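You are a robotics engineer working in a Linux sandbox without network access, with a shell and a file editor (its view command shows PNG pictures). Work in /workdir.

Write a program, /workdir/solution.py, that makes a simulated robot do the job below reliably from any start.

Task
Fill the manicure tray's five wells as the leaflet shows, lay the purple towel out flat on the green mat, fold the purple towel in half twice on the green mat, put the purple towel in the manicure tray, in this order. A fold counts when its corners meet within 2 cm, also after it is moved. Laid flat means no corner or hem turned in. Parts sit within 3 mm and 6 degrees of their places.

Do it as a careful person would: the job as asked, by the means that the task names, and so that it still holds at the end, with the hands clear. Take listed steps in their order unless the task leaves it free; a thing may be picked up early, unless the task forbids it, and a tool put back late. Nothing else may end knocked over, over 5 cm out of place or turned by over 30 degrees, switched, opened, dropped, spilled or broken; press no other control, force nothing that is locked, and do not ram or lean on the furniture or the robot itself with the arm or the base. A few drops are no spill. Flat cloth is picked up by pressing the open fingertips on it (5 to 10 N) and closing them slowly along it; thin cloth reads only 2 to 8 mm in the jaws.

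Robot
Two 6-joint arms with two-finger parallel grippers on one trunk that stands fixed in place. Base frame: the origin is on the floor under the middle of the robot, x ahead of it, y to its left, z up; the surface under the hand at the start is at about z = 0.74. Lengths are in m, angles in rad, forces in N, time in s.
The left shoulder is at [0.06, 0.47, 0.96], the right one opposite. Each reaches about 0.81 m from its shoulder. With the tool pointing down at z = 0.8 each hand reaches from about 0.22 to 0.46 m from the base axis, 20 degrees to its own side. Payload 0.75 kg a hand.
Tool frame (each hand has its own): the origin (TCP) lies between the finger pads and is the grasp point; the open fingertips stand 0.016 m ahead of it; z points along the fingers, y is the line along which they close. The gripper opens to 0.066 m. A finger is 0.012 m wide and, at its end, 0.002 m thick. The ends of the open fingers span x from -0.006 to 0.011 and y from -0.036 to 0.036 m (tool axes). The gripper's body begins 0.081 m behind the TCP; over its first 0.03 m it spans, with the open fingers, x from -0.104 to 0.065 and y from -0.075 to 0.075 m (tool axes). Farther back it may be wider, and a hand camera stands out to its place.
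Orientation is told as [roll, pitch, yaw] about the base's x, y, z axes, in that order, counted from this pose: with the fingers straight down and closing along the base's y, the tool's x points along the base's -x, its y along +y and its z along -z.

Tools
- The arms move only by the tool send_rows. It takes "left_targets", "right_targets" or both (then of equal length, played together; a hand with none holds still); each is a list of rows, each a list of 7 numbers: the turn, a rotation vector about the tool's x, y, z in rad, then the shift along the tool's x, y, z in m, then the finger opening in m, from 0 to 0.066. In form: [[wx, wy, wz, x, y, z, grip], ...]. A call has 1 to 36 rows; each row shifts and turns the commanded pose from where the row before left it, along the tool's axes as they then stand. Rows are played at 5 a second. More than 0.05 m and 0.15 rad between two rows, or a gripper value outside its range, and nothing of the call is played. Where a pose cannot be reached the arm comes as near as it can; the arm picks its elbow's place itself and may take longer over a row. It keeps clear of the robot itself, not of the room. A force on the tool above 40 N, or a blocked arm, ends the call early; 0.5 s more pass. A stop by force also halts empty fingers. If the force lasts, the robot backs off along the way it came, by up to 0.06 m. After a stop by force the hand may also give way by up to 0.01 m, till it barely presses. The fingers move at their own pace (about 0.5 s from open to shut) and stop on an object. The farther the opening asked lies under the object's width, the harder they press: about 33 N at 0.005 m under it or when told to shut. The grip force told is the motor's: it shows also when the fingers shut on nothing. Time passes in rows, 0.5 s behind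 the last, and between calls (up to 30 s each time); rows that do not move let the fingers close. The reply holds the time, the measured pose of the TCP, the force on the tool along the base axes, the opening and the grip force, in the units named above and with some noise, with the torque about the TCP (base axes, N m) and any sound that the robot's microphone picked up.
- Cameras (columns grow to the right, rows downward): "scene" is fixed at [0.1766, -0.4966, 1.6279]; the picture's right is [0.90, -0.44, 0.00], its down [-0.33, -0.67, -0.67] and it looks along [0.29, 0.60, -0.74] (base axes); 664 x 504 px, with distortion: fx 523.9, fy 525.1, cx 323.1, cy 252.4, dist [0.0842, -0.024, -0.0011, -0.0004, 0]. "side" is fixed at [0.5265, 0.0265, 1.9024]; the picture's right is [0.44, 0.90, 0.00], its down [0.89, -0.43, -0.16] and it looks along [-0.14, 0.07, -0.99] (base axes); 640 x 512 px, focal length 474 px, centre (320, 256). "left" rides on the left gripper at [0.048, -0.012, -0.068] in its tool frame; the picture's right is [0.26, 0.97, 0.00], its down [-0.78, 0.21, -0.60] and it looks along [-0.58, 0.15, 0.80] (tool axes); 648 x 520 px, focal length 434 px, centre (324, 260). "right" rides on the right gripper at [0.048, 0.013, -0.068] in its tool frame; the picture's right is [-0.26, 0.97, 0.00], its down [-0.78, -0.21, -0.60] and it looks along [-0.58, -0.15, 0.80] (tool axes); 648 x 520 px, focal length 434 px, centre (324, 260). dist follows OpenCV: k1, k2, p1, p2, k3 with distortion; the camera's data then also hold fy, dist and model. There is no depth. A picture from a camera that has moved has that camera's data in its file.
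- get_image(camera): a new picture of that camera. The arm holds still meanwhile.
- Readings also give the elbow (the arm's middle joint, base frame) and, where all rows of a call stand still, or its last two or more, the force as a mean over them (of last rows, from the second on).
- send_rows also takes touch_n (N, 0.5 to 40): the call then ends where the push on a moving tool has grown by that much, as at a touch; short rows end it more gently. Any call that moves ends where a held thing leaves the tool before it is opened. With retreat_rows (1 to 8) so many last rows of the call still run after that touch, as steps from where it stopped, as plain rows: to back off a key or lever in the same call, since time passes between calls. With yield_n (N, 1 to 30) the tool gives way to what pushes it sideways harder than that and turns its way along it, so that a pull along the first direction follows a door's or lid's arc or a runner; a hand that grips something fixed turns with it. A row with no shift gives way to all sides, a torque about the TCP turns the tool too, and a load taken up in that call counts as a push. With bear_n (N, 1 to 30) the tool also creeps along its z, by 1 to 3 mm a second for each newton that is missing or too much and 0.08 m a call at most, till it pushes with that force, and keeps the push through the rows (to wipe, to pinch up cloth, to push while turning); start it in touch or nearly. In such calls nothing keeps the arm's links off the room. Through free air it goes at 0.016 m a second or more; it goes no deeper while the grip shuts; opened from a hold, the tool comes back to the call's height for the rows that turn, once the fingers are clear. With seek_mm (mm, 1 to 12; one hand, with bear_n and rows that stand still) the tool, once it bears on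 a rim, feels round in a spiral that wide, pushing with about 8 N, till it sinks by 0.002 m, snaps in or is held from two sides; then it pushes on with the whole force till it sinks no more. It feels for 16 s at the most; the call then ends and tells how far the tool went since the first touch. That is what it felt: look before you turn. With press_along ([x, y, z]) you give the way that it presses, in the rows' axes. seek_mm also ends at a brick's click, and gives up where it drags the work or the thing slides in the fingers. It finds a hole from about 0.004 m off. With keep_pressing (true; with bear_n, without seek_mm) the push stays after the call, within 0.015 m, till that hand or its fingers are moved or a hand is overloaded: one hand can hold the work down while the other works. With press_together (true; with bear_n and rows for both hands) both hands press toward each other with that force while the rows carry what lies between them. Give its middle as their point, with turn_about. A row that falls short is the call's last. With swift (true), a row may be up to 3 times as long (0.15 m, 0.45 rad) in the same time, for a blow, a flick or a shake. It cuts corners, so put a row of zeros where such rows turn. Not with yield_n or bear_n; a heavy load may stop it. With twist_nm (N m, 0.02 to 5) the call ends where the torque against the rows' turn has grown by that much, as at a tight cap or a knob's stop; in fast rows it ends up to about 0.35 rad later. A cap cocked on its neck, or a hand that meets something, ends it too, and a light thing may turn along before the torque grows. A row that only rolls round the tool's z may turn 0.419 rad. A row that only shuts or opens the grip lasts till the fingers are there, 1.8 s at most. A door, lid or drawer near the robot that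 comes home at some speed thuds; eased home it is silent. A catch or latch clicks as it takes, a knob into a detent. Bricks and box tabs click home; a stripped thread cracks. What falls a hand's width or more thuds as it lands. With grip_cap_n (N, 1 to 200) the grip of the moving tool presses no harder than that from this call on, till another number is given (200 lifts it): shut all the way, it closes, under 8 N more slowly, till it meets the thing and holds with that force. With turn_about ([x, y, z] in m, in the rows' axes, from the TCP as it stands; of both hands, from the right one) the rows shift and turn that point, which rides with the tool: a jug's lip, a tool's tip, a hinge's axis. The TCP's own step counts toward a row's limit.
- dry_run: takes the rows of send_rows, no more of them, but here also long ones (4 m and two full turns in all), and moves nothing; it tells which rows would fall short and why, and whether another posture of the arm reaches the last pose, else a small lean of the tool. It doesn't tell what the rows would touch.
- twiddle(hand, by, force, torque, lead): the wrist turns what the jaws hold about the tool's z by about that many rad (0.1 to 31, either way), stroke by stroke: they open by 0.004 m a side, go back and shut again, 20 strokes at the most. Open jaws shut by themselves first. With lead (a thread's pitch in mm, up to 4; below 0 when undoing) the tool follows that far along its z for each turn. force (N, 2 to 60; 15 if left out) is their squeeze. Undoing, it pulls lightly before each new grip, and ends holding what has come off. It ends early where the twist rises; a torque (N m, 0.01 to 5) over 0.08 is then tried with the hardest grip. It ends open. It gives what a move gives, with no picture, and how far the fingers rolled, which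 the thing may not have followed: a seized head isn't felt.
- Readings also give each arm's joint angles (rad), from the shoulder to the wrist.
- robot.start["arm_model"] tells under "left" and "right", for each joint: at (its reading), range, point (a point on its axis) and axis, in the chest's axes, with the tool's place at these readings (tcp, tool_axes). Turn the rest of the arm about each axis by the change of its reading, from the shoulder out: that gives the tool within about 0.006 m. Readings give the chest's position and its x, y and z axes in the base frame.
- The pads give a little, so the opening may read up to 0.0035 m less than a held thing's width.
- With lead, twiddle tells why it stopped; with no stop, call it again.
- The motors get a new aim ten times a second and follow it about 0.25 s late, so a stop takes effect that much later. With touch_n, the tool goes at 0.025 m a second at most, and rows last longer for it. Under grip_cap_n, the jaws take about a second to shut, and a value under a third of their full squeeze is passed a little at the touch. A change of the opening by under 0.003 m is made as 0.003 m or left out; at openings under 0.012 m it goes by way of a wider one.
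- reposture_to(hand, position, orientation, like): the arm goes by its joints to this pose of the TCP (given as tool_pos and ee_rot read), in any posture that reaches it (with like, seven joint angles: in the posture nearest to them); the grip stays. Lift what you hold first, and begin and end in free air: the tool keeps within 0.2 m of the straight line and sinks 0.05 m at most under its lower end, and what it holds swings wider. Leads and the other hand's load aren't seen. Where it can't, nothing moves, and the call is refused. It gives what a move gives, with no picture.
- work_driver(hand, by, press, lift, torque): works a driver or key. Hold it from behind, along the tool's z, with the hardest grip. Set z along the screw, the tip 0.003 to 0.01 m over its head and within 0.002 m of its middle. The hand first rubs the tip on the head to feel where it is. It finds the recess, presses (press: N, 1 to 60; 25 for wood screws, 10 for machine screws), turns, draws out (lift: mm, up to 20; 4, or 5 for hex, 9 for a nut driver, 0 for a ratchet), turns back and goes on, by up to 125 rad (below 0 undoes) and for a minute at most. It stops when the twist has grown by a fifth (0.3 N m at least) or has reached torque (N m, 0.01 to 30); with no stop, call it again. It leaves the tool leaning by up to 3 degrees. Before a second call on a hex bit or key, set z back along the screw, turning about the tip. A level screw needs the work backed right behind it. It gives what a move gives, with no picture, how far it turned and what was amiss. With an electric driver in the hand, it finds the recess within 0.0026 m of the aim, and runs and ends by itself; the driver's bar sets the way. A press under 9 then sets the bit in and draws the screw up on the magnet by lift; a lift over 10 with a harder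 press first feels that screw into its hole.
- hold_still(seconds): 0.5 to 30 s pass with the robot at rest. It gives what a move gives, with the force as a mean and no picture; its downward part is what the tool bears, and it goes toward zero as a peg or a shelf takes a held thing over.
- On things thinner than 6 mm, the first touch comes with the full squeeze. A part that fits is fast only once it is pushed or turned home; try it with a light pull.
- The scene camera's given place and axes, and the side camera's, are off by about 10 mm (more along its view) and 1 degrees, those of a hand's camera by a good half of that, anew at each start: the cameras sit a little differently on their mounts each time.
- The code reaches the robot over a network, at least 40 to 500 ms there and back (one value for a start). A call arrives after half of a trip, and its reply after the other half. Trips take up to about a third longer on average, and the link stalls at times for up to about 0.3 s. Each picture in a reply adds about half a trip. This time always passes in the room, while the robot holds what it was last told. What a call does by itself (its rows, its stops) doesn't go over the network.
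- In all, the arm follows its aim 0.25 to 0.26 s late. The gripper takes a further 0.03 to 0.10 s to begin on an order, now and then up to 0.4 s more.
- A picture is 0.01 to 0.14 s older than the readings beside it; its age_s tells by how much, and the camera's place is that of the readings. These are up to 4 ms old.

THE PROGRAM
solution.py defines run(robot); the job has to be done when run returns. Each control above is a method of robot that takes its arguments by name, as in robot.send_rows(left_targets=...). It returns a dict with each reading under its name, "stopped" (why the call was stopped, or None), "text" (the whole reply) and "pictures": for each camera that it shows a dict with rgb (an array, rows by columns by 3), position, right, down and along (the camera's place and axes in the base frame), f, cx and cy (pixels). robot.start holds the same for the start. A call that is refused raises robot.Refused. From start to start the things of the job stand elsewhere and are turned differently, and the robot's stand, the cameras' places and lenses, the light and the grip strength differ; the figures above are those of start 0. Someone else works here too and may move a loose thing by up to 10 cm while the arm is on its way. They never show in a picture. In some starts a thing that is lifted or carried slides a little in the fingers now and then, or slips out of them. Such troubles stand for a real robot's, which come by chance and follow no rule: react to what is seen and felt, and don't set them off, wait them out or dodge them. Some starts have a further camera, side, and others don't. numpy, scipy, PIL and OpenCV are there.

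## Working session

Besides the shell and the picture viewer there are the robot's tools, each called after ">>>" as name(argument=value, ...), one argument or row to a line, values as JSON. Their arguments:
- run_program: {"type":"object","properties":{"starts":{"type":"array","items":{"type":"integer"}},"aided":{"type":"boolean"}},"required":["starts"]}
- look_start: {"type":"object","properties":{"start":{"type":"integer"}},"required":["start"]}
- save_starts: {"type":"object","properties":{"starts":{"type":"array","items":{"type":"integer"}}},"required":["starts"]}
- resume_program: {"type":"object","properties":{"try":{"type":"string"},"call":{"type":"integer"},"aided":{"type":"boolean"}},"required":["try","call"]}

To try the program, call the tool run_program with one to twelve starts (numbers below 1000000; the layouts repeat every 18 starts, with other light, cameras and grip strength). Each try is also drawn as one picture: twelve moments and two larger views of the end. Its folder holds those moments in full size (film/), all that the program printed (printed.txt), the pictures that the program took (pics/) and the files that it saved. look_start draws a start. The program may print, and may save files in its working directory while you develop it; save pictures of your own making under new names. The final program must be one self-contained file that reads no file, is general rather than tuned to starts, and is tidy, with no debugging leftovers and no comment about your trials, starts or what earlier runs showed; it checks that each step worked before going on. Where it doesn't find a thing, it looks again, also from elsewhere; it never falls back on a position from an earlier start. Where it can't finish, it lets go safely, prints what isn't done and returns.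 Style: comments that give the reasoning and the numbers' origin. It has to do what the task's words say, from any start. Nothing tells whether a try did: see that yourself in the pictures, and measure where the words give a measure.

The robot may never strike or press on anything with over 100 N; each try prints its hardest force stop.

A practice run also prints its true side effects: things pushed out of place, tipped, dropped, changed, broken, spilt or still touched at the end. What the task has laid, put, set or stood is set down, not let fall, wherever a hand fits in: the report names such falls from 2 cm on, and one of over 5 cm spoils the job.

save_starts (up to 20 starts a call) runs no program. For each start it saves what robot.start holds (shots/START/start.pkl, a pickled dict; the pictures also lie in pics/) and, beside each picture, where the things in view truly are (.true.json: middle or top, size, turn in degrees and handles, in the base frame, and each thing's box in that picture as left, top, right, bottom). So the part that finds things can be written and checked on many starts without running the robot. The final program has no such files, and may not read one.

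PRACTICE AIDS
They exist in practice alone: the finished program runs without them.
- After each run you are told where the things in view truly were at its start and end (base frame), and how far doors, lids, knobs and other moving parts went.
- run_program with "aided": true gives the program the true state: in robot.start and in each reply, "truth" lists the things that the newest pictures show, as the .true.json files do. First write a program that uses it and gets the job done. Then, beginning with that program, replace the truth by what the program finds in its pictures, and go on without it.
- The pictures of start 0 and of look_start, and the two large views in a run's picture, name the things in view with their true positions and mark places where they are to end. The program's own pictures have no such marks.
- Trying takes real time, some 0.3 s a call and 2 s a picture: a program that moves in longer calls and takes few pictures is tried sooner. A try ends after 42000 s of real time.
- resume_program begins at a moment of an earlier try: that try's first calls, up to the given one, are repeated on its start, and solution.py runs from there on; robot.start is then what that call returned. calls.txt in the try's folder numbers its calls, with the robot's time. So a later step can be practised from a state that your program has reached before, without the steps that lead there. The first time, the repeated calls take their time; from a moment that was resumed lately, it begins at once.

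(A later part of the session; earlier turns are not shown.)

```bash
cd /workdir && cat src/c_calib.py src/d_rig.py
```

```text
# ======================================================================================
# Calibration: where the hands and the cameras truly are
# ======================================================================================

# The mat and the tray serve as calibration targets. Sizes measured in pictures; the tray's
# x axis points to its row of wells.
LANDMARKS = {"mat": np.array([0.369, 0.469, 0.003]), "tray": np.array([0.276, 0.256, 0.022])}

# Cross sections of a finger in mm (z, x from, x to, y from, y to; y counts outward from the
# jaw's face), fitted to the fingers' outline in the hand cameras.
FINGER = np.array([[16, -1.8, 8.2, 0.1, 1.7], [-24, -14.1, 16.8, 3.2, 18.1], [-33, -18, 27, 4, 23],
                   [-45, -24, 31, 5, 25], [-55, -24, 29, 5, 26], [-81, -22, 22, 5, 26]]) / 1000
FINGER_MIDDLE = 0.003   # the fingertips' middle lies this far along the tool's x

# One standard deviation of each thing that may be wrong with an arm's readings. Together they
# give the few millimetres and 2 to 6 degrees that the data sheet names.
ARM_SPREAD = np.r_[0.015, 0.008, 0.01, 0.05, 0.03, 0.06,      # joint zeros, rad
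                   1e-4, 0.0007, 0.002, 0.006, 0.01, 0.02,    # sag, rad per N m
                   [0.004] * 6,                               # gear ratios
                   [0.008] * 3, [0.002] * 3,                  # turn and place of the hand on the wrist
                   [0.005] * 3]                               # place of the shoulder
FIXED_CAMERA_SPREAD = np.r_[[0.02] * 3, [0.015] * 3]
PLAY_SPREAD = np.r_[[0.0015] * 3, [0.0004] * 3]               # what no model foresees, per picture
UNKNOWN_PLACE = np.array([0.05, 0.05, 0.2])
EDGE_NOISE = 2.0    # pixels; generous, because neighbouring edge points err together


def finger_corners(sections, width, sign):
    return np.array([[x, sign * (y + width / 2), z] for z, x0, x1, y0, y1 in sections
                     for x in (x0, x1) for y in (y0, y1)])


def fit_camera_mount(views, told_mount):
    """The camera's pose in the tool frame, from the outline of the open fingers."""
    # Across pictures the background averages out, while the black fingers stay put.
    bright = np.mean([view.value for view in views], axis=0)
    dark = bright < 0.55 * np.median(bright[:100])
    points, normals = (np.vstack(part) for part in zip(*[outlines(b)[0] for b in blobs(dark, 3000)[:2]]))
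    steps = np.arange(-4.0, 4.01, 0.5)
    profile = sample(bright, points[:, None] + steps[:, None] * normals[:, None])
    rise = profile[:, -1:] - profile[:, :1]
    inside = np.clip((profile[:, -1:] - profile) / (np.abs(rise) + 1e-6), 0, 1)
    points = points + normals * (steps[0] - 0.25 + 0.5 * inside.sum(1))[:, None]
    points = points[views[0].shows(points, 6) & (rise[:, 0] > 0.1) & (points[:, 1] < 400)][::2]
    wedge = [FINGER[0], FINGER[0] + 1.3 * (FINGER[1] - FINGER[0])]   # the straight part that shows

    def gaps(twist):
        return np.min([hull_gap(points, views[0].project(finger_corners(wedge, OPEN, sign), told_mount.nudged(twist)))
                       for sign in (-1, 1)], axis=0) / EDGE_NOISE

    twist, _ = robust_fit(gaps, np.zeros(6), [0.006] * 3 + [0.007] * 3, [40, 30, 20, 10, 5, 3, 2, 1, 1, 0.7])
    return told_mount.nudged(twist)


def gravity_torques(points, axes, tool):
    """Rough weight torque on each joint; the masses need only be in proportion."""
    masses = ((1, 0.8, (points[1] + points[2]) / 2), (2, 0.7, (points[2] + points[3]) / 2),
              (4, 0.3, tool.outer([0, 0, -0.16])), (5, 0.5, tool.outer([-0.015, 0, -0.1])))
    torques = np.zeros(6)
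    for last, mass, centre in masses:
        arms = centre - points
        torques[:last + 1] += 9.81 * mass * (axes[:, 1] * arms[:, 0] - axes[:, 0] * arms[:, 1])[:last + 1]
    return torques


def outline_gap(rays, eye, landmark):
    """Angle by which a camera's rays pass outside a landmark; `eye` is its pose in that one's frame."""
    size = LANDMARKS[landmark]
    return box_gap(rays @ eye.R.T, eye.p, size * [-0.5, -0.5, 0], size * [0.5, 0.5, 1])


class Calibration:
    """A running least-squares estimate of the arms' errors, the fixed cameras and the landmarks."""

    def __init__(self, start):
        spreads = {name: ARM_SPREAD if name in SHOULDER else FIXED_CAMERA_SPREAD for name in start["pictures"]}
        spreads.update({name: UNKNOWN_PLACE for name in LANDMARKS})
        ends = np.cumsum([len(spread) for spread in spreads.values()])
        self.slot = {name: slice(end - len(spreads[name]), end) for name, end in zip(spreads, ends)}
        self.x = np.zeros(ends[-1])
        self.cov = np.diag(np.concatenate(list(spreads.values())) ** 2)
        self.told_mount = {side: read_pose(start, side).inv() @ View(side, start["pictures"][side]).told
                           for side in SHOULDER}
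        self.mount = dict(self.told_mount)

    def frame(self, landmark, x=None):
        place = (self.x if x is None else x)[self.slot[landmark]]
        return Pose(at_height(place, TABLE_Z), turn_z(place[2]))

    def put(self, landmark, place):
        """Start a landmark afresh from a rough (x, y, yaw)."""
        self.x[self.slot[landmark]] = place
        self.loosen(landmark, UNKNOWN_PLACE)

    def loosen(self, name, spread):
        self.cov[self.slot[name], self.slot[name]] += np.diag(np.square(spread))

    def true_tool(self, side, read, joints, x=None):
        """Where the tool is, given where it is read."""
        e = (self.x if x is None else x)[self.slot[side]]
        points, axes, plain = joint_frames(side, joints)
        bent = joints + e[:6] + e[6:12] * gravity_torques(points, axes, plain) + e[12:18] * joints
        tool = joint_frames(side, bent)[2] @ plain.inv() @ read @ Pose(e[21:24], turn(e[18:21]))
        return tool.shifted(e[24:27])

    def reading_for(self, side, tool):
        """The inverse of true_tool."""
        read = tool
        for _ in range(3):
            read = read @ self.true_tool(side, read, joints_for(side, read)).inv() @ tool
        return read

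    def camera_pose(self, view, x=None):
        name = view.camera
        if name not in SHOULDER:
            return view.told.nudged((self.x if x is None else x)[self.slot[name]])
        return self.true_tool(name, view.told @ self.told_mount[name].inv(), view.joints, x) @ self.mount[name]

    def _slopes(self, view):
        """The camera's twist for a unit change of each unknown."""
        slopes = np.zeros((len(self.x), 6))
        if view.camera not in SHOULDER:
            slopes[self.slot[view.camera]] = np.eye(6)
            return slopes
        points, axes, tool = joint_frames(view.camera, view.joints)
        by_joint = np.c_[axes, np.cross(axes, view.pose.p - points)]
        still = np.zeros((3, 3))
        slopes[self.slot[view.camera]] = np.vstack([
            by_joint, by_joint * gravity_torques(points, axes, tool)[:, None], by_joint * view.joints[:, None],
            np.c_[tool.R.T, np.cross(tool.R.T, view.pose.p - tool.p)], np.c_[still, tool.R.T], np.c_[still, np.eye(3)]])
        return slopes

    def gaps(self, view, landmark, pose=None, x=None):
        """Pixels by which a view's edge points miss a landmark's outline."""
        eye = self.frame(landmark, x).inv() @ (pose or view.pose)
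        return view.f * outline_gap(view.marks[landmark], eye, landmark)

    def adjust(self, views, scales, learn=True):
        """Fit all unknowns to the views' landmark edges; `scales` as in robust_fit.

        Each view also gets a little play of its own, which is eliminated before each solve.
        With `learn` the result becomes the prior for later views.
        """
        x, prior = self.x.copy(), np.linalg.inv(self.cov)
        play = np.zeros((len(views), 6))
        for scale in scales:
            normal, pull, own = prior.copy(), prior @ (self.x - x), []
            for view, twist in zip(views, play):
                view.pose = self.camera_pose(view, x).nudged(twist)
                slopes = self._slopes(view)
                own_normal, own_pull, link = np.diag(PLAY_SPREAD ** -2), -twist / PLAY_SPREAD ** 2, 0 * slopes
                for landmark in view.marks:
                    gaps = self.gaps(view, landmark, x=x)
                    rates = np.array([self.gaps(view, landmark, view.pose.nudged(step), x) - gaps
                                      for step in np.eye(6) * 1e-5]) / 1e-5
                    weighted = rates / (EDGE_NOISE * (1 + (gaps / scale) ** 2)) ** 2
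                    square, miss = weighted @ rates.T, weighted @ gaps
                    both = slopes.copy()   # moving the landmark is the same as moving the camera back
                    both[self.slot[landmark]] = -np.array([
                        [0, 0, 0, 1, 0, 0], [0, 0, 0, 0, 1, 0],
                        [*UP, *np.cross(UP, view.pose.p - self.frame(landmark, x).p)]])
                    normal += both @ square @ both.T
                    pull -= both @ miss
                    own_normal, own_pull, link = own_normal + square, own_pull - miss, link + both @ square
                own_cov = np.linalg.inv(own_normal)
                normal -= link @ own_cov @ link.T
                pull -= link @ own_cov @ own_pull
                own.append((own_cov, own_pull, link))
            step = np.linalg.solve(normal, pull)
            x += step
            play += [own_cov @ (own_pull - link.T @ step) for own_cov, own_pull, link in own]
        for view, twist in zip(views, play):
            view.pose = self.camera_pose(view, x).nudged(twist)
        if learn:
            self.x, self.cov = x, np.linalg.inv(normal)
        return x


def read_pose(reply, side):
    return Pose(reply[side + "_tool_pos"], Rotation.from_euler("xyz", reply[side + "_ee_rot"]).as_matrix() @ DOWN_POSE)


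def read_joints(reply, side):
    return np.delete(reply[side + "_joint angles"], 2)   # the third of the seven is a dummy


def bare_table(view):
    return (view.sat < 0.19) & (view.value > 0.25)


def mark_landmark(view, landmark, frame, slack, clutter=False):
    """Note in the view the rays along the outline of a landmark that lies within `slack` of `frame`.

    `clutter` masks the things whose own outlines must not be taken for it.
    """
    size = LANDMARKS[landmark]
    mask = np.zeros(view.shape, bool)
    for patch in blobs(view.paint("green" if landmark == "mat" else "wood") & ~view.hidden, 200):
        spots = frame.inner(view.on_level(np.argwhere(patch)[::15, ::-1], TABLE_Z + size[2] / 2))
        if np.mean(np.all(np.abs(spots[:, :2]) < size[:2] / 2 + slack, axis=1)) > 0.6:
            mask |= patch
    ground = bare_table(view) if landmark == "mat" else bare_table(view) | view.paint("green")
    points = view.edge_points(mask, ground & np.logical_not(clutter))
    view.marks.pop(landmark, None)
    if len(points) >= 20:
        view.marks[landmark] = view.rays(points)


def tray_votes(view, frame, clutter):
    """For pixels 4 to 20 mm inside and outside the tray's expected outline, whether they bear it out."""
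    pixels = np.argwhere(~(view.hidden | clutter)[::5, ::5]) * 5
    rows, columns = pixels.T
    spots = view.on_level(pixels[:, ::-1], TABLE_Z)
    gaps = outline_gap(view.rays(pixels[:, ::-1]), frame.inv() @ view.pose, "tray") * norm(spots - view.pose.p)
    wood, ground = view.paint("wood")[rows, columns], (bare_table(view) | view.paint("green"))[rows, columns]
    telling = (np.abs(np.abs(gaps) - 0.012) < 0.008) & (wood | ground) & (norm(spots - frame.p) < 0.3)
    return (wood == (gaps < 0))[telling]


class Grid:
    """A map of part of the table, seen from above; rows run along x, columns along y."""

    def __init__(self, low, high, cell):
        self.low, self.cell = np.asarray(low, float)[:2], cell
        self.xy = np.stack(np.meshgrid(np.arange(low[0], high[0], cell), np.arange(low[1], high[1], cell),
                                       indexing="ij"), axis=-1)
        self.shape = self.xy.shape[:2]

    def cells(self, xy):
        """(column, row) of points, as `sample` and OpenCV take them."""
        return ((np.asarray(xy)[..., :2] - self.low) / self.cell)[..., ::-1]

    def points(self, cells):
        return np.asarray(cells)[..., ::-1] * self.cell + self.low


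WORK_AREA = ((0.12, -0.75), (0.92, 0.9))   # all of the table that either arm can reach


def search_landmark(views, landmark):
    """Rough (x, y, yaw) of the mat or the tray anywhere in the work area, or None."""
    size, grid = LANDMARKS[landmark], Grid(*WORK_AREA, 0.005)
    votes, seen = np.zeros(grid.shape), np.zeros(grid.shape)
    for view in views:
        pixels = view.project(at_height(grid.xy, TABLE_Z + size[2] * 0.7))
        vote = view.paint("green" if landmark == "mat" else "wood").astype(float) - bare_table(view)
        vote = sample(vote, pixels) * view.shows(pixels)
        votes, seen = votes + vote, seen + np.abs(vote)
    votes = (votes / np.maximum(seen, 1)).astype(np.float32)
    offsets = Grid((-0.35, -0.35), (0.3525, 0.3525), grid.cell).xy
    best = (0.45, None)   # a clear view of the real thing scores near 1
    for yaw in np.radians(np.arange(-90, 90, 3)):
        beyond = (np.abs(offsets @ turn_z(yaw)[:2, :2]) - size[:2] / 2).max(axis=-1)
        inside, rim = beyond < 0, (beyond >= 0) & (beyond < 0.025)
        score = cv2.filter2D(votes, -1, (0.7 * inside / inside.sum() - 0.3 * rim / rim.sum()).astype(np.float32),
                             borderType=cv2.BORDER_CONSTANT)
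        if score.max() > best[0]:
            best = (score.max(), np.r_[grid.xy.reshape(-1, 2)[score.argmax()], yaw])
    return best[1]


# ======================================================================================
# Moving the arms
# ======================================================================================

OTHER = {"left": "right", "right": "left"}


class Setback(Exception):
    """A step went wrong in a way that a fresh look and a new attempt may mend."""


class Failure(Exception):
    """The job cannot be finished."""


def box_points(low, high, spacing):
    """Points that cover the surface of a box."""
    axes = [np.linspace(a, b, max(2, int(round((b - a) / spacing)) + 1)) for a, b in zip(low, high)]
    points = np.stack(np.meshgrid(*axes), axis=-1).reshape(-1, 3)
    return points[np.any((points == low) | (points == high), axis=1)]


def finger_points():
    points = []
    for z in (0.016, 0.010, 0.003, -0.005, -0.014, -0.024, -0.034, -0.045, -0.057, -0.07):
        x0, x1, y0, y1 = (np.interp(-z, -FINGER[:, 0], FINGER[:, i]) for i in range(1, 5))
        points += [[x, y, z] for x in np.linspace(x0, x1, 2 + int((x1 - x0) / 0.011)) for y in (y0, y1)]
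    return np.array(points)


# The rigid parts of a hand in its tool frame, measured in the other hand's pictures:
# rail, motor and wrist, the bracket on one side, the camera on the other.
HAND_BOXES = (((-0.025, -0.075, -0.105), (0.025, 0.075, -0.081)), ((-0.035, -0.035, -0.235), (0.035, 0.035, -0.105)),
              ((-0.106, -0.028, -0.148), (-0.05, 0.028, -0.103)), ((0.04, -0.025, -0.092), (0.066, 0.025, -0.068)))
HAND_POINTS = np.vstack([box_points(low, high, 0.024) for low, high in HAND_BOXES])
FINGER_POINTS = finger_points()


def jaw_points(width):
    one = FINGER_POINTS + [0, width / 2, 0]
    return np.vstack([one, one * [1, -1, 1]])


def arm_points(side, tool):
    """Points on the hand, without its fingers, and on the forearm's underside and flanks."""
    q = joints_for(side, tool)
    elbow = SHOULDER[side] + turn_z(MIRROR[side] * q[0]) @ turn([0, q[1], 0]) @ UPPER_ARM
    spine = np.linspace(tool.outer([0, 0, -HAND]), elbow, 10)[:7]
    flank = 0.04 * at_height(left_of(outward(side, elbow)), 0.0)
    return np.vstack([tool.outer(HAND_POINTS), spine - 0.035 * UP, spine + flank, spine - flank])


def box_distance(points, low, high):
    beyond = np.maximum(np.asarray(low) - points, points - np.asarray(high))
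    return norm(np.maximum(beyond, 0)) + np.minimum(beyond.max(axis=-1), 0)


class Rig:
    """The robot, driven by true tool poses in the table's frame."""

    def __init__(self, robot):
        self.robot, self.reply = robot, robot.start
        self.cal = Calibration(robot.start)
        self.fixed_cameras = [name for name in robot.start["pictures"] if name not in SHOULDER]
        self.command = {side: read_pose(self.reply, side) for side in SHOULDER}   # rows count from this
        self.aim = dict(self.command)                          # where each tool is meant to be
        self.trim = {side: np.zeros(6) for side in SHOULDER}   # extra command that overcomes friction
        self.grip = {side: OPEN for side in SHOULDER}
        self.adrift = set()                                    # arms whose command is only guessed
        self.gains = {}

    # ---- sensing ----

    def tool(self, side):
        return self.cal.true_tool(side, read_pose(self.reply, side), read_joints(self.reply, side))

    def width(self, side):
        return self.reply[side + "_width"]

    def look(self, camera, picture=None):
        picture = picture or self.robot.get_image(camera=camera)["pictures"][camera]
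        view = View(camera, picture, self.gains.get(camera))
        self.gains[camera] = view.gains
        if camera in SHOULDER:
            view.joints = read_joints(self.reply, camera)
            self.hide_fingers(view, self.width(camera))
        view.pose, view.tray = self.cal.camera_pose(view), self.cal.frame("tray")
        for side in SHOULDER.keys() - {camera}:
            self._hide_arm(view, side)
        return view

    def hide_fingers(self, view, width):
        for sign in (-1, 1):
            for i in range(4):
                corners = view.project(finger_corners(FINGER[i:i + 2], width, sign), self.cal.mount[view.camera])
                view.hidden |= grown(hull_mask(view.shape, corners), 3 if i == 0 else 8)

    def _hide_arm(self, view, side):
        tool = self.tool(side)
        joints = joint_frames(side, read_joints(self.reply, side))[0]
        cube = box_points([-0.045] * 3, [0.045] * 3, 1)
        solids = [tool.outer(box_points(low, high, 1)) for low, high in HAND_BOXES]
        solids += [tool.outer(finger_corners(FINGER, self.width(side), sign)) for sign in (-1, 1)]
        solids += [np.vstack([cube + joints[i], cube + joints[i + 1]]) for i in (1, 2)]
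        mask = np.zeros(view.shape, bool)
        for solid in solids:
            if view.pose.inner(solid)[:, 2].min() > 0.03:
                mask |= hull_mask(view.shape, view.project(solid))
        view.hidden |= grown(mask, 3)

    # ---- moving ----

    def follow(self, paths, step=0.03, grips=None, rest=0, **options):
        """Take one or both tools through their lists of poses, in step with each other.

        `step` is the most metres per row, `grips` the openings to reach evenly on the way,
        and `rest` the number of still rows at the end.
        """
        lines = {side: [self.command[side]] + [
            within_reach(side, self.cal.reading_for(side, pose).nudged(self.trim[side])) for pose in path]
            for side, path in paths.items()}
        # Rows that each leg needs; a row may turn by 0.15 rad at the most.
        legs = np.max([[max(norm(b.p - a.p) / step, norm(a.twist_to(b)[:3]) / min(0.14, 8 * step), 1e-6)
                        for a, b in zip(line, line[1:])] for line in lines.values()], axis=0)
        stops = np.r_[0, np.cumsum(legs)]
        count = int(np.ceil(stops[-1]))
        progress = np.interp(np.linspace(0, stops[-1], count + 1), stops, np.arange(len(stops)))
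        rows = {}
        for side, line in lines.items():
            poses = [line[int(s)].blend(line[min(int(s) + 1, len(line) - 1)], s % 1) for s in progress]
            openings = np.linspace(self.grip[side], (grips or {}).get(side, self.grip[side]), count + 1)[1:]
            moves = [a.inv() @ b for a, b in zip(poses, poses[1:])]
            rows[side] = [[*turn_of(move.R), *move.p, opening] for move, opening in zip(moves, openings)]
            rows[side] += [[0.0] * 6 + [openings[-1]]] * rest
            self.command[side], self.aim[side] = line[-1], paths[side][-1]
        self._play(rows, options)

    def set_jaws(self, openings, **options):
        """Run each named hand's jaws through its list of openings; the arms hold still."""
        self._play({side: [[0.0] * 6 + [opening] for opening in series] for side, series in openings.items()}, options)

    def _play(self, rows, options):
        for first in range(0, len(next(iter(rows.values()))), 36):   # a call takes 36 rows at the most
            targets = {side + "_targets": np.array(part[first:first + 36], float).tolist() for side, part in rows.items()}
            self.reply = self.robot.send_rows(**targets, **options)
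            self.grip.update({side: targets[side + "_targets"][-1][6] for side in rows})
            short = [key for key in self.reply if "out of reach" in key]
            if self.reply["stopped"] or short:
                for side in rows:
                    self.command[side], self.aim[side] = read_pose(self.reply, side), self.tool(side)
                    self.trim[side][:] = 0
                    self.adrift.add(side)
                if self.reply["stopped"]:
                    raise Setback(f"the move was stopped: {self.reply['stopped']}")

    def move(self, side, pose, step=0.03, **options):
        self.follow({side: [pose]}, step, **options)

    def refresh_command(self, side):
        """After a stop, make the commanded pose known again by naming it outright."""
        if side in self.adrift:
            self.adrift.discard(side)
            pose = self.command[side]
            try:
                self.reply = self.robot.reposture_to(
                    hand=side, position=pose.p.tolist(), like=list(self.reply[side + "_joint angles"]),
                    orientation=Rotation.from_matrix(pose.R @ DOWN_POSE).as_euler("xyz").tolist())
            except self.robot.Refused:
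                pass   # the guess is good to a centimetre, which the trim makes up for

    def miss(self, side):
        """The twist from where the tool is to where it is meant to be."""
        return self.tool(side).twist_to(self.aim[side])

    def retrim(self, side, gain=0.85, height=True):
        """Lean the command against the soft joints' lag, for the moves that follow."""
        miss = self.miss(side) * [1, 1, 1, 1, 1, height]
        limit = np.r_[[0.06] * 3, [0.025] * 3]
        self.trim[side] = np.clip(self.trim[side] + gain * miss, -limit, limit)

    def creep(self, goals, shares, step=0.02):
        """Go straight to the goals in stages, and trim after each.

        Friction holds a joint back by the same amount as long as it keeps its direction,
        so what one stage measures is right for the next.
        """
        starts = dict(self.aim)
        for share in shares:
            self.follow({side: [starts[side].blend(goal, share)] for side, goal in goals.items()}, step)
            for side in goals:
                self.retrim(side)
```

```bash
cd /workdir && cat src/e_parts.py src/f_bench.py
```

```text
# ======================================================================================
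# The five parts, and finding them in pictures
# ======================================================================================

TRAY_TOP = LANDMARKS["tray"][2]
COMPARTMENT = ((-0.130, -0.12), (0.068, 0.12))   # for the towel, in the tray's frame
TRAY_FLOOR = 0.006                               # of that compartment
WELL_X, WELL_FLOOR = 0.103, 0.008                # the row of wells


def circle(count):
    return towards((np.arange(count) + 0.5) * 2 * np.pi / count).T


class Part:
    """A part as a stack of convex pieces. Its frame stands in its foot, x pointing at the label."""

    def __init__(self, name, paint, well_y, profiles, grip_z, painted=-1, square=False, label=None):
        """All lengths in mm. `profiles` holds (height, radius) rows for each piece, top piece first;
        `painted` tells which piece has the paint; `label` is (from z, to z, half its angle)."""
        self.name, self.paint, self.square = name, paint, square
        self.profiles = [np.array(profile) / 1000 for profile in profiles]
        ring = circle(4) * np.sqrt(2) if square else circle(32)
        self.solids = [np.vstack([at_height(ring * r, z) for z, r in profile]) for profile in self.profiles]
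        self.skin = np.vstack([at_height(ring[::len(ring) // 8 or 1] * r, z) for profile in self.profiles
                               for a, b in zip(profile, profile[1:]) for z, r in np.linspace(a, b, 3)])
        self.height, self.radius = np.vstack(self.profiles).max(axis=0)
        self.grip_z = grip_z / 1000
        # The fingertips reach TIP below the grip point and meet the widest place there.
        rising = np.vstack(self.profiles[::-1])
        self.grip_width = 2 * np.interp(self.grip_z - TIP, rising[:, 0], rising[:, 1])
        self.label = label and (label[0] / 1000, label[1] / 1000, label[2])
        # The leaflet shows the labels facing the towel's compartment.
        self.well = Pose([WELL_X, well_y / 1000, WELL_FLOOR], turn_z(np.pi))
        heights, radii = self.profiles[painted].T
        radius, (low, high) = radii.max(), heights[radii == radii.max()]
        self.middle = UP * (low + high) / 2
        self.within = at_height(circle(12)[np.arange(12) * 5 % 12] * 0.6 * radius,
                                self.middle[2] + np.linspace(-0.42, 0.42, 12) * (high - low))

    def distance(self, points):
        radial = np.abs(points[:, :2]).max(axis=1) if self.square else norm(points[:, :2])
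        flat = np.c_[radial, points[:, 2]]
        return np.min([box_distance(flat, (-1, profile[0, 0]), profile.max(axis=0)[::-1])
                       for profile in self.profiles], axis=0)


# In the order of the leaflet's steps, each with the well that the leaflet gives it.
# The shapes are measured in close-up pictures.
REMOVER = ([(82, 10.5), (98, 10.5), (99, 9.7)], [(0, 17), (1, 17.8), (72, 17.8), (82, 10.5)])
JAR = ([(39.9, 19.3), (40, 19.3)], [(0, 22.1), (24, 22.6), (38, 22.6), (39.9, 20.8)])
POLISH = ([(37, 7.9), (69, 6.4), (70, 5.7)], [(0, 13.5), (1, 14.4), (29, 14.4), (37, 8)])
PARTS = (Part("remover bottle", "blue", 99.5, REMOVER, 66, label=(28, 60, 1.31)),
         Part("nail buffer", "orange", 49, ([(0, 12.3), (89.8, 12.3)],), 74, square=True),
         Part("cream jar", "mint", -3.5, JAR, 38, painted=0),
         Part("red polish", "red", -56.5, POLISH, 59, label=(14.5, 26, 0.80)),
         Part("pink polish", "pink", -103.5, POLISH, 59, label=(14.5, 26, 0.80)))


def turn_wells_forward(views, place):
    """Of the four ways round that the nearly square tray may lie, the one whose wells show.

    An empty well is darker than the wood round it, and a filled one is not wood at all.
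    """
    inside, outside = (np.vstack([part.well.p[:2] + circle(12) * (part.radius + beyond) for part in PARTS])
                       for beyond in (-0.003, 0.006))
    shifts = Grid((-0.02, -0.02), (0.021, 0.021), 0.003).xy.reshape(-1, 1, 2)
    best = (-np.inf, None)
    for yaw in place[2] + np.arange(4) * np.pi / 2:
        score = 0
        for view in views:
            wood = np.where(view.paint("wood") & ~view.hidden, np.log(view.value + 0.02), np.nan)
            pixels = [view.project(at_height(spots @ turn_z(yaw)[:2, :2].T + place[:2] + shifts, TABLE_Z + TRAY_TOP))
                      for spots in (outside, inside)]
            step = np.nan_to_num(sample(wood, pixels[0]) - sample(wood, pixels[1])) * view.shows(pixels[0])
            score = score + np.clip(step, -0.3, 0.3).sum(axis=1)
        if score.max() > best[0]:
            best = (score.max(), np.r_[place[:2] + shifts[score.argmax(), 0], wrap(yaw)])
    return best[1]


def rim(view, part, pose):
    """Points (in the part's frame) round its pieces' outlines in a view, with their outward normals."""
    points, normals, in_front = [], [], []
    for corners in part.solids:
        pixels = view.project(pose.outer(corners))
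        ring = cv2.convexHull(pixels.astype(np.float32), returnPoints=False)[:, 0]
        ring = np.r_[ring, ring[0]]
        sides = np.diff(pixels[ring], axis=0)
        run = np.r_[0, np.cumsum(norm(sides))]
        count = 96 // len(part.solids)
        along = np.interp((np.arange(count) + 0.5) * run[-1] / count, run, np.arange(len(run)))
        i = np.minimum(along.astype(int), len(sides) - 1)
        spots = corners[ring[i]] + (along - i)[:, None] * (corners[ring[i + 1]] - corners[ring[i]])
        seen = view.project(pose.outer(spots))
        sunk = np.all(np.abs(view.tray.inner(pose.outer(spots))) < LANDMARKS["tray"] * [0.5, 0.5, 1], axis=1)
        keep = view.shows(seen, 6) & ~(sunk & upright(pose))
        for cover in in_front:
            keep &= hull_gap(seen, cover) > 1
        points.append(spots[keep])
        normals.append(-left_of(unit(sides[i]))[keep])
        in_front.append(pixels)
    return np.vstack(points), np.vstack(normals)


def edge_strength(view, pixels, normals):
    """How clearly (0 to 1) the colour changes across each pixel along its normal."""
    before, after = (sample(view.rgb, pixels + sign * normals) + 0.04 for sign in (-1, 1))
    bright = [colour.sum(axis=-1, keepdims=True) for colour in (before, after)]
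    # Tint counts for more than brightness, which shadows change too.
    step = np.hypot(8 * norm(after / bright[1] - before / bright[0]), np.log(bright[1] / bright[0])[..., 0])
    return step / (step + 0.25) * view.shows(pixels)


TRIAL_STEPS = np.random.default_rng(0).normal(size=(3000, 8)) * np.linspace(0, 1.5, 3000)[:, None] ** 0.5


def fit_outline(views, part, guess, modes):
    """The pose near `guess` at which a part's outline lies on edges in the views.

    Each row of `modes` is a twist by which the guess may well be off. Also returns the share
    of the outline that found an edge.
    """
    modes = np.asarray(modes, float)
    off, support, ticks = np.zeros(len(modes)), 0.0, np.arange(-30, 31)
    # Rounds of random search, each narrower, settle which edges are meant; least squares finish.
    for breadth in (1.0, 0.4, 0.15, 0, 0):
        pose = guess.nudged(off @ modes)
        rates, strengths, noises = [], [], []
        for view in views:
            points, normals = rim(view, part, pose)
            pixels = view.project(pose.outer(points))
            moved = [view.project(pose.nudged(0.01 * mode).outer(points)) - pixels for mode in modes]
            rate = (np.array(moved) * normals).sum(axis=-1).T / 0.01
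            noise = np.hypot(0.5, 0.0004 / view.pixel_size(pose.p))   # pixels; includes the camera's play
            tick = np.maximum(0.08 * breadth * norm(rate), 0.12 * noise)
            where = pixels[:, None] + (tick[:, None] * ticks)[..., None] * normals[:, None]
            strengths.append(edge_strength(view, where, (np.maximum(tick, 1)[:, None] * normals)[:, None]))
            rates.append(rate / tick[:, None])
            noises.append(noise / tick)
        if sum(map(len, rates)) < 12:
            return guess, 0.0
        rates, strengths, noises = np.vstack(rates), np.vstack(strengths), np.concatenate(noises)
        rows = np.arange(len(rates))
        if breadth:
            trials = TRIAL_STEPS[:, :len(modes)] * breadth
            reached = np.clip(np.round(trials @ rates.T).astype(int), ticks[0], ticks[-1]) - ticks[0]
            scores = ndimage.gaussian_filter1d(strengths, 1.5, axis=1)[rows, reached].sum(axis=1)
            off = off + trials[np.argmax(scores - 0.5 * ((off + trials) ** 2).sum(axis=1))]
            continue
        peaks = strengths == ndimage.maximum_filter1d(strengths, 13, axis=1)
        nearest = np.argmax(peaks * strengths / (1 + (ticks / (2 * noises[:, None])) ** 2), axis=1)
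        errors, clear = ticks[nearest] / noises, strengths[rows, nearest]
        slopes = rates / noises[:, None]
        weighted = slopes.T * (0.3 * clear / (1 + (errors / 2) ** 2) ** 2)
        off = off + np.linalg.solve(weighted @ slopes + np.eye(len(off)), weighted @ errors - off)
        support = np.mean((np.abs(errors) < 2.2) & (clear > 0.17))
    return guess.nudged(off @ modes), float(support)


def loose_modes(shift, spin=0.0, tilt=0.0):
    """Modes for fit_outline of a thing that rests on the table."""
    modes = np.diag([tilt, tilt, spin, shift, shift, 0.001 + 0.02 * tilt])
    return modes[modes.any(axis=1)]


def painted_share(views, masks, points, fewest=2):
    """For each point, the share of the views showing it (`fewest` at least) in which it has the paint."""
    votes = seen = 0
    for view, mask in zip(views, masks):
        pixels = view.project(points)
        shown = view.shows(pixels)
        votes, seen = votes + shown * sample(mask.view(np.uint8), pixels), seen + shown
    return votes / np.maximum(seen, fewest)


def best_views(views, point, count):
    """The nearest views that show a point."""
    showing = [view for view in views if view.shows(view.project([point]), 15)[0]]
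    return sorted(showing, key=lambda view: view.pixel_size(point))[:count]


def upright(pose):
    return pose.R[2, 2] > 0.97


def fit_part(views, part, guesses, modes):
    """The best fit from several guesses, and its credit: how well (0 to 1) edges and paint bear it out."""
    pose, support = max((fit_outline(views, part, guess, modes) for guess in guesses), key=lambda fit: fit[1])
    views = [view for view in views if view.shows(view.project(pose.outer(part.within))).any()]
    if not views:
        return pose, support
    share = painted_share(views, [view.paint(part.paint) for view in views], pose.outer(part.within), 1)
    # A label, a cap or a glint may take up much of the paint, so the best spots count.
    return pose, support * min(1.0, np.sort(share)[-2:].mean() / 0.45)


def fit_resting(views, part, guess, shift):
    """Fit a part that stands or lies within about `shift` of a guess, turned any way."""
    if not upright(guess):
        return fit_part(views, part, [guess], loose_modes(shift, 0.15, 0.1))
    spins = np.arange(5) * np.pi / 10 if part.square else [0.0]
    return fit_part(views, part, [Pose(guess.p, guess.R @ turn_z(spin)) for spin in spins],
                    loose_modes(shift, 0.12 * part.square))


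def search_part(views, part, spots):
    """The likeliest pose of a part that stands or lies on one of the spots, and its credit."""
    masks = [cv2.medianBlur(view.paint(part.paint).view(np.uint8), 3) > 0 for view in views]
    standing = Pose(np.zeros(3), np.eye(3))
    lying = [turn_z(yaw) @ turn([0, np.pi / 2, 0]) for yaw in np.arange(16) * np.pi / 8]
    postures = [standing] + [Pose(UP * part.radius - R @ part.middle, R) for R in lying]
    round_about = at_height(circle(8) * (1.5 * part.radius + 0.006), 0.0)
    best = (0.0, None)
    for kinds in (postures[:1], postures[1:]):
        lift = kinds[0].outer(part.middle)
        share = painted_share(views, masks, spots + lift)
        likely = spots[np.argsort(-share)[:1500]]
        # A wide patch of the same colour is something else.
        spill = painted_share(views, masks, likely[:, None] + lift + round_about).mean(axis=1)
        scores = np.array([painted_share(views, masks, likely[:, None] + posture.outer(part.within)).mean(axis=1)
                           for posture in kinds]) - 0.6 * spill
        for _ in range(3 if len(kinds) == 1 else 4):
            kind, spot = np.unravel_index(scores.argmax(), scores.shape)
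            if scores[kind, spot] < 0.1:
                break
            alike = np.abs(wrap(np.arange(len(kinds)) - kind, len(kinds))) < 6
            scores[np.ix_(alike, norm(likely - likely[spot]) < 0.03)] = 0
            guess = kinds[kind].shifted(likely[spot])
            pose, credit = fit_resting(best_views(views, guess.outer(part.middle), 4), part, guess, 0.004)
            credit *= 1.0 if upright(guess) else 0.9   # likelier to be standing than to have fallen over
            if credit > best[0]:
                best = (credit, pose)
        if best[0] > 0.65:
            break
    return best[1], best[0]


def read_label(views, part, pose):
    """By how much a standing bottle's label is turned from its frame's x, and how sure that is (rad)."""
    low, high, half = part.label
    ring = circle(240)
    angles = heading(ring.T)
    votes = np.zeros(len(ring))
    # Three rows on the label, and one each just below and above it, where the paint runs all round.
    heights = np.r_[low + np.array([0.1, 0.5, 0.9]) * (high - low), low - 0.003, high + 0.002]
    for view in best_views(views, pose.outer(part.middle), 6):
        own, support = fit_outline([view], part, pose, loose_modes(0.001))
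        pixels = view.project(own.outer([at_height(ring * part.radius, z) for z in heights]))
        facing = ring @ unit(own.inner(view.pose.p) - UP * high)[:2]
        # At a grazing angle the gloss makes the paint look as pale as the label.
        clear = (facing > 0.33) & view.shows(pixels).all(axis=0) & (support > 0.45)
        clear &= sample(view.paint(part.paint).view(np.uint8), pixels[3:]).min(axis=0) > 0.5
        sat = sample(view.sat, pixels)
        paleness = 1 - sat[:3].mean(axis=0) / (0.6 * sat[3:].mean(axis=0) + 1e-3)
        votes += clear * np.clip(2 * paleness, -1, 1) * (facing * 0.001 / view.pixel_size(pose.p)) ** 2
    scores = (np.abs(wrap(angles[:, None] - angles)) < half) @ votes
    plausible = scores > scores.max() - 0.5
    middle = heading(ring[plausible].mean(axis=0))
    return middle, np.abs(wrap(angles[plausible] - middle)).max()


# ======================================================================================
# The workplace: what stands where, and how a hand gets about in it
# ======================================================================================

TRAVEL_Z = TABLE_Z + 0.22   # a carried bottle clears a standing one at this height of the TCP

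# The bench's fixed surroundings in the mat's frame, measured in the scene camera's pictures.
WALL_Y = 0.575              # the wall on the left
TABLE_FRONT = -0.225        # the table's front edge
BOARDS = ((0.19, -0.26, 0.26), (0.135, -1.1, -0.48))   # leaflet stands: front foot x, y from, y to
BOARD_SLOPE, BOARD_HEIGHT = 0.6, 0.27                  # they lean back by 0.6 rad
OTHER_KIT = ((-0.15, -1.1, 0.0), (0.15, -0.565, 0.05))  # someone else's work, to the right
PLINTH = ((-0.3, -0.7, 0.0), (0.18, 0.7, 0.845))       # the robot's own, in the base frame


class Bench:
    """What is known of the things on the table, and the moves that keep clear of them."""

    def __init__(self, rig):
        self.rig, self.cal = rig, rig.cal
        self.places = {}     # part -> pose of its foot, for the parts that stand or lie about
        self.loads = {}      # side -> (part, its pose in the tool's frame)
        self.heap = None     # search tree of points in the towel, as long as that is only in the way

    @property
    def mat(self):
        return self.cal.frame("mat")

    @property
    def tray(self):
        return self.cal.frame("tray")

    def ground(self, xy):
        """The points of the table, the mat or the tray that lie at these places."""
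        points = at_height(xy, TABLE_Z)
        for landmark, size in LANDMARKS.items():
            local = self.cal.frame(landmark).inner(points)[..., :2]
            points[..., 2] = np.where(np.all(np.abs(local) < size[:2] / 2, axis=-1), TABLE_Z + size[2], points[..., 2])
        sunken = box_distance(self.tray.inner(points)[..., :2], *COMPARTMENT) < 0
        points[..., 2] = np.where(sunken, TABLE_Z + TRAY_FLOOR, points[..., 2])
        return points

    # ---- clearance ----

    def gap(self, points, ignore=(), ground=True):
        """The least distance from these points to anything known."""
        local = self.mat.inner(points)
        gaps = [WALL_Y - local[:, 1], box_distance(local, *OTHER_KIT), box_distance(points, *PLINTH)]
        for foot, y_from, y_to in BOARDS:
            front = (foot - local[:, 0]) * np.cos(BOARD_SLOPE) + local[:, 2] * np.sin(BOARD_SLOPE)
            gaps.append(np.max([front, y_from - local[:, 1], local[:, 1] - y_to, local[:, 2] - BOARD_HEIGHT], axis=0))
        if ground:
            gaps.append(points[:, 2] - MAT_Z)
        if "tray" not in ignore:
            size = LANDMARKS["tray"]
            gaps.append(box_distance(self.tray.inner(points), size * [-0.5, -0.5, 0], size * [0.5, 0.5, 1]))
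        gaps += [part.distance(pose.inner(points)) for part, pose in self.places.items() if part not in ignore]
        if self.heap is not None:   # soft, and known only by a hull that is too large
            gaps.append(0.004 + self.heap.query(points, distance_upper_bound=0.04)[0])
        return float(np.min(gaps))

    def room(self, side, tool, width=OPEN, ignore=(), touching=False):
        """The gap round the arm at a pose; with `touching`, the fingertips may be on the ground."""
        body, jaws = arm_points(side, tool), jaw_points(width)
        if side in self.loads and self.loads[side][0] not in ignore:
            part, held = self.loads[side]
            jaws = np.vstack([jaw_points(part.grip_width), held.outer(part.skin)])
        return min(self.gap(body, ignore), self.gap(tool.outer(jaws), ignore, ground=not touching))

    def apart(self, side, tool, other=None):
        """The gap between this arm at a pose and the other one, where it is or at `other`."""
        other = other or self.rig.aim[OTHER[side]]
        clouds = [np.vstack([arm_points(arm, pose), pose.outer(jaw_points(OPEN))])[::2]
                  for arm, pose in ((side, tool), (OTHER[side], other))]
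        return float(cdist(*clouds).min())

    def allows(self, side, tool, spare=0.012):
        return reachable(side, tool, -0.015) and reachable(side, self.cal.reading_for(side, tool), spare)

    # ---- travel ----

    def hub(self, side, yaw=None):
        """A pose in free air in front of the shoulder, where the hand can turn any way."""
        place = SHOULDER[side] + [0.27, MIRROR[side] * 0.10, 0.05]
        return Pose(place, tool_axes(heading(outward(side, place)) if yaw is None else yaw))

    def _swing(self, side, start, end):
        """Poses from start to end with the joints moving evenly, so that none runs into its stop."""
        first, last = joints_for(side, start), joints_for(side, end)
        path = []
        for share in np.linspace(0, 1, 3 + int(np.abs(last - first).max() / 0.2))[1:-1]:
            pose = joint_frames(side, first + share * (last - first))[2]
            path.append(pose.shifted(UP * max(0.0, min(start.p[2], end.p[2]) - pose.p[2])))
        return path + [end]

    def route(self, side, goal, height=TRAVEL_Z):
        """Up to the travel height, across, and down; by way of the hub where that gives more room."""
        start = self.rig.aim[side]
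        up, over = (pose.shifted(UP * max(0.0, height - pose.p[2])) for pose in (start, goal))
        best = None
        for pull in (0.0, 0.3, 0.6, 1.0):
            stops = [up]
            for end in (up, over) if pull else ():
                q, home = joints_for(side, end), joints_for(side, self.hub(side))
                stops.append(joint_frames(side, q + pull * (home - q) * [1, 1, 1, 1, 1, 0])[2])
            path = [pose for a, b in zip(stops, stops[1:] + [over]) for pose in self._swing(side, a, b)]
            room = min(self.room(side, pose) for pose in path[:-1])
            if best is None or room > best[0] + 0.003:
                best = (room, path)
            if room > min(0.03, self.room(side, up), self.room(side, over)) - 0.002:
                break
        return [up] + best[1] + [goal]

    def low_height(self, side, goal):
        """The lowest travel height at which hand and load keep 2 cm from everything, or nearest to that."""
        def room(height):
            route = self.route(side, goal, height)[1:-1]
            between = [a.blend(b, share) for a, b in zip(route, route[1:]) for share in (0.25, 0.5, 0.75)]
            return min(0.02, *(self.room(side, pose) for pose in route + between))

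        best = (-np.inf, None)
        for height in max(self.rig.aim[side].p[2], goal.p[2]) + np.array([0.0, 0.025, 0.05, 0.08, 0.12]):
            best = max(best, (round(room(height), 3), -height))
            if best[0] >= 0.02:
                break
        return -best[1]

    def travel(self, goals, height=TRAVEL_Z, step=0.035, **options):
        routes = {}
        for side, goal in goals.items():
            if side in self.rig.adrift:
                self.rig.move(side, self.route(side, goal, height)[0])
                self.rig.refresh_command(side)
            self.rig.trim[side][:] = 0
            routes[side] = self.route(side, goal, height)
        count = max(len(route) for route in routes.values())
        self.rig.follow({side: route + route[-1:] * (count - len(route)) for side, route in routes.items()},
                        step, **options)

    # ---- looking ----

    def viewpoint(self, side, target, yaw, distance, lean=0.0, other=None):
        """A tool pose that has the target in the gap between the open fingers, or None.

        The hand leans outward by as much more than `lean` as it takes to get there. It keeps
        away from the other hand, if that one's pose is given as `other`.
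        """
        window = unit([-0.4, -0.1 * MIRROR[side], 0.9])
        bearing = heading(outward(side, target))
        for extra in np.arange(0, 1.0, 0.07):
            for twist in (0.0, 0.3, -0.3):
                R = tool_axes(yaw + twist, lean + extra, bearing)
                tool = Pose(target - R @ (window * distance + self.cal.told_mount[side].p), R)
                if (tool.p[0] > 0.2 and self.allows(side, tool) and self.room(side, tool) > 0.035
                        and (other is None or self.apart(side, tool, other) > 0.07)):
                    return tool
        return None

    def fixed_views(self, pictures=None):
        """Pictures of the fixed cameras, leaving out one that is dazzled."""
        views = [self.rig.look(camera, pictures and pictures[camera]) for camera in self.rig.fixed_cameras]
        return [view for view in views if np.median(view.value) < 0.93 and view.paint("green").any()]

    def clutter(self, view):
        """Where the parts are in a view, with a margin."""
        poses = {**self.places, **{part: self.rig.tool(side) @ held for side, (part, held) in self.loads.items()}}
        mask = np.zeros(view.shape, bool)
        for part, pose in poses.items():
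            points = pose.outer(part.skin + 0.005 * unit((part.skin - UP * part.height / 2) / [1, 1, 3]))
            if view.pose.inner(points)[:, 2].min() > 0.01:
                mask |= hull_mask(view.shape, view.project(points))
        return grown(mask, 5)

    def mark(self, view, slack=0.02, landmarks=tuple(LANDMARKS)):
        clutter = self.clutter(view)
        for landmark in landmarks:
            mark_landmark(view, landmark, self.cal.frame(landmark), slack, clutter)

    def find_landmarks_roughly(self):
        pictures = self.rig.robot.start["pictures"]
        views = [self.rig.look(side, pictures[side]) for side in SHOULDER] + self.fixed_views(pictures)
        for yaw in (0.0, 0.8, -0.8, None):
            found = {landmark: search_landmark(views, landmark) for landmark in LANDMARKS}
            if all(place is not None for place in found.values()):
                for landmark, place in found.items():
                    self.cal.put(landmark, place)
                return
            if yaw is not None:
                self.rig.follow({side: [self.hub(side, yaw * MIRROR[side])] for side in SHOULDER}, rest=1)
                views += [self.rig.look(side) for side in SHOULDER] + self.fixed_views()
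        raise Setback("the mat or the tray is nowhere to be seen")

    def survey(self):
        """Calibrate by showing both hand cameras the landmarks from many sides. Returns the views."""
        self.find_landmarks_roughly()
        half = LANDMARKS["mat"] / 2
        middle, tray = self.mat.p, self.tray.p
        near_left, far_left, near_right, far_right = (self.mat.outer(half * [x, y, 0]) for y in (1, -1) for x in (-1, 1))
        # (target, yaw, distance, lean): the yaws and leans vary so that each wrist joint's error shows.
        tour = {"left": [(tray, 1.1, 0.36, 0), (tray, 0.1, 0.40, 0), (tray, 0.0, 0.36, 0.5), (far_left, -0.6, 0.36, 0.3),
                         (middle, -1.2, 0.50, 0.2), (tray, -1.3, 0.34, 0.2), (near_left, -2.3, 0.32, 0),
                         (near_left, -0.6, 0.33, 0), (near_left, 1.2, 0.36, 0)],
                "right": [(middle, 1.2, 0.48, 0.2), (far_right, 0.6, 0.36, 0.3), (near_right, 2.3, 0.30, 0),
                          (far_right, 2.0, 0.36, 0.3), (near_right, 0.9, 0.42, 0.4), (near_right, 0.3, 0.32, 0),
                          (far_right, -0.7, 0.36, 0.3), (near_right, -1.0, 0.34, 0), (near_right, 1.5, 0.38, 0)]}
        views = []
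        for stop in range(len(tour["left"])):
            goals = {side: self.viewpoint(side, *tour[side][stop]) or self.hub(side) for side in SHOULDER}
            self.travel(goals, rest=1)
            views += [self.rig.look(side) for side in SHOULDER]
            if stop in (2, 5):
                views += self.fixed_views()
        for side in SHOULDER:
            own = [view for view in views if view.camera == side]
            self.cal.mount[side] = fit_camera_mount(own, self.cal.told_mount[side])
            for view in own:
                view.hidden[:] = False
                self.rig.hide_fingers(view, OPEN)
        for view in views:
            self.mark(view, 0.08, ["mat"])
        self.cal.adjust(views, [80, 60, 40, 25, 15, 8, 5, 3], learn=False)
        self.find_tray(views)
        for view in views:
            self.mark(view, 0.05)
        self.cal.adjust(views, [80, 60, 40, 25, 15, 8, 5, 3, 2, 1.5, 1.5])
        return views

    def find_tray(self, views):
        place = search_landmark(views, "tray")
        if place is None:
            raise Setback("the tray is nowhere to be seen")
        self.cal.put("tray", turn_wells_forward(views, place))

    def register(self, views):
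        """Refine the poses of fresh views by the landmarks' edges. Tells whether the tray is where it was."""
        votes = [tray_votes(view, self.tray, self.clutter(view)) for view in views]
        in_place = sum(np.sum(~vote) for vote in votes) < 30 + 0.08 * sum(map(len, votes))
        for view in views:
            self.mark(view, landmarks=LANDMARKS if in_place else ["mat"])
        self.cal.loosen("tray", [0.001, 0.001, 0.004])   # it is light, and a part going in may nudge it
        self.cal.adjust(views, [12, 6, 3, 2, 1.5])
        return in_place

    def sweep(self):
        """Registered pictures of the whole workplace from several sides; follows the tray if it has moved."""
        views = []
        for spot_left, spot_right, yaw in (((0.1, 0.42), (-0.05, -0.05), 0.5), ((-0.12, 0.45), (-0.1, -0.35), -0.4),
                                           ((-0.08, 0.15), (0.0, -0.35), 1.2), ((0.05, 0.42), (-0.1, -0.3), 0.1)):
            self.travel({side: self.viewpoint(side, self.mat.outer([*spot, 0]), yaw * MIRROR[side], 0.4) or self.hub(side)
                         for side, spot in (("left", spot_left), ("right", spot_right)) if side not in self.loads}, rest=1)
            views += [self.rig.look(side) for side in SHOULDER if side not in self.loads]
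        views += self.fixed_views()
        if not self.register(views):
            self.find_tray(views)
            for view in views:
                self.mark(view, 0.05)
                view.tray = self.tray
            self.cal.adjust(views, [40, 25, 15, 8, 5, 3, 2, 1.5])
        return views

    def find_heap(self, views):
        """Note where the towel is: in the places that look purple from all sides."""
        spots = Grid(*WORK_AREA, 0.01).xy.reshape(-1, 2)
        masks = [ndimage.binary_fill_holes(view.paint("purple")) for view in views]
        inside = []
        for z in TABLE_Z + np.arange(0.005, 0.1, 0.01):
            spots = spots[painted_share(views, masks, at_height(spots, z), 3) > 0.85]
            inside += list(at_height(spots, z))
        self.heap = cKDTree(inside) if inside else None
```

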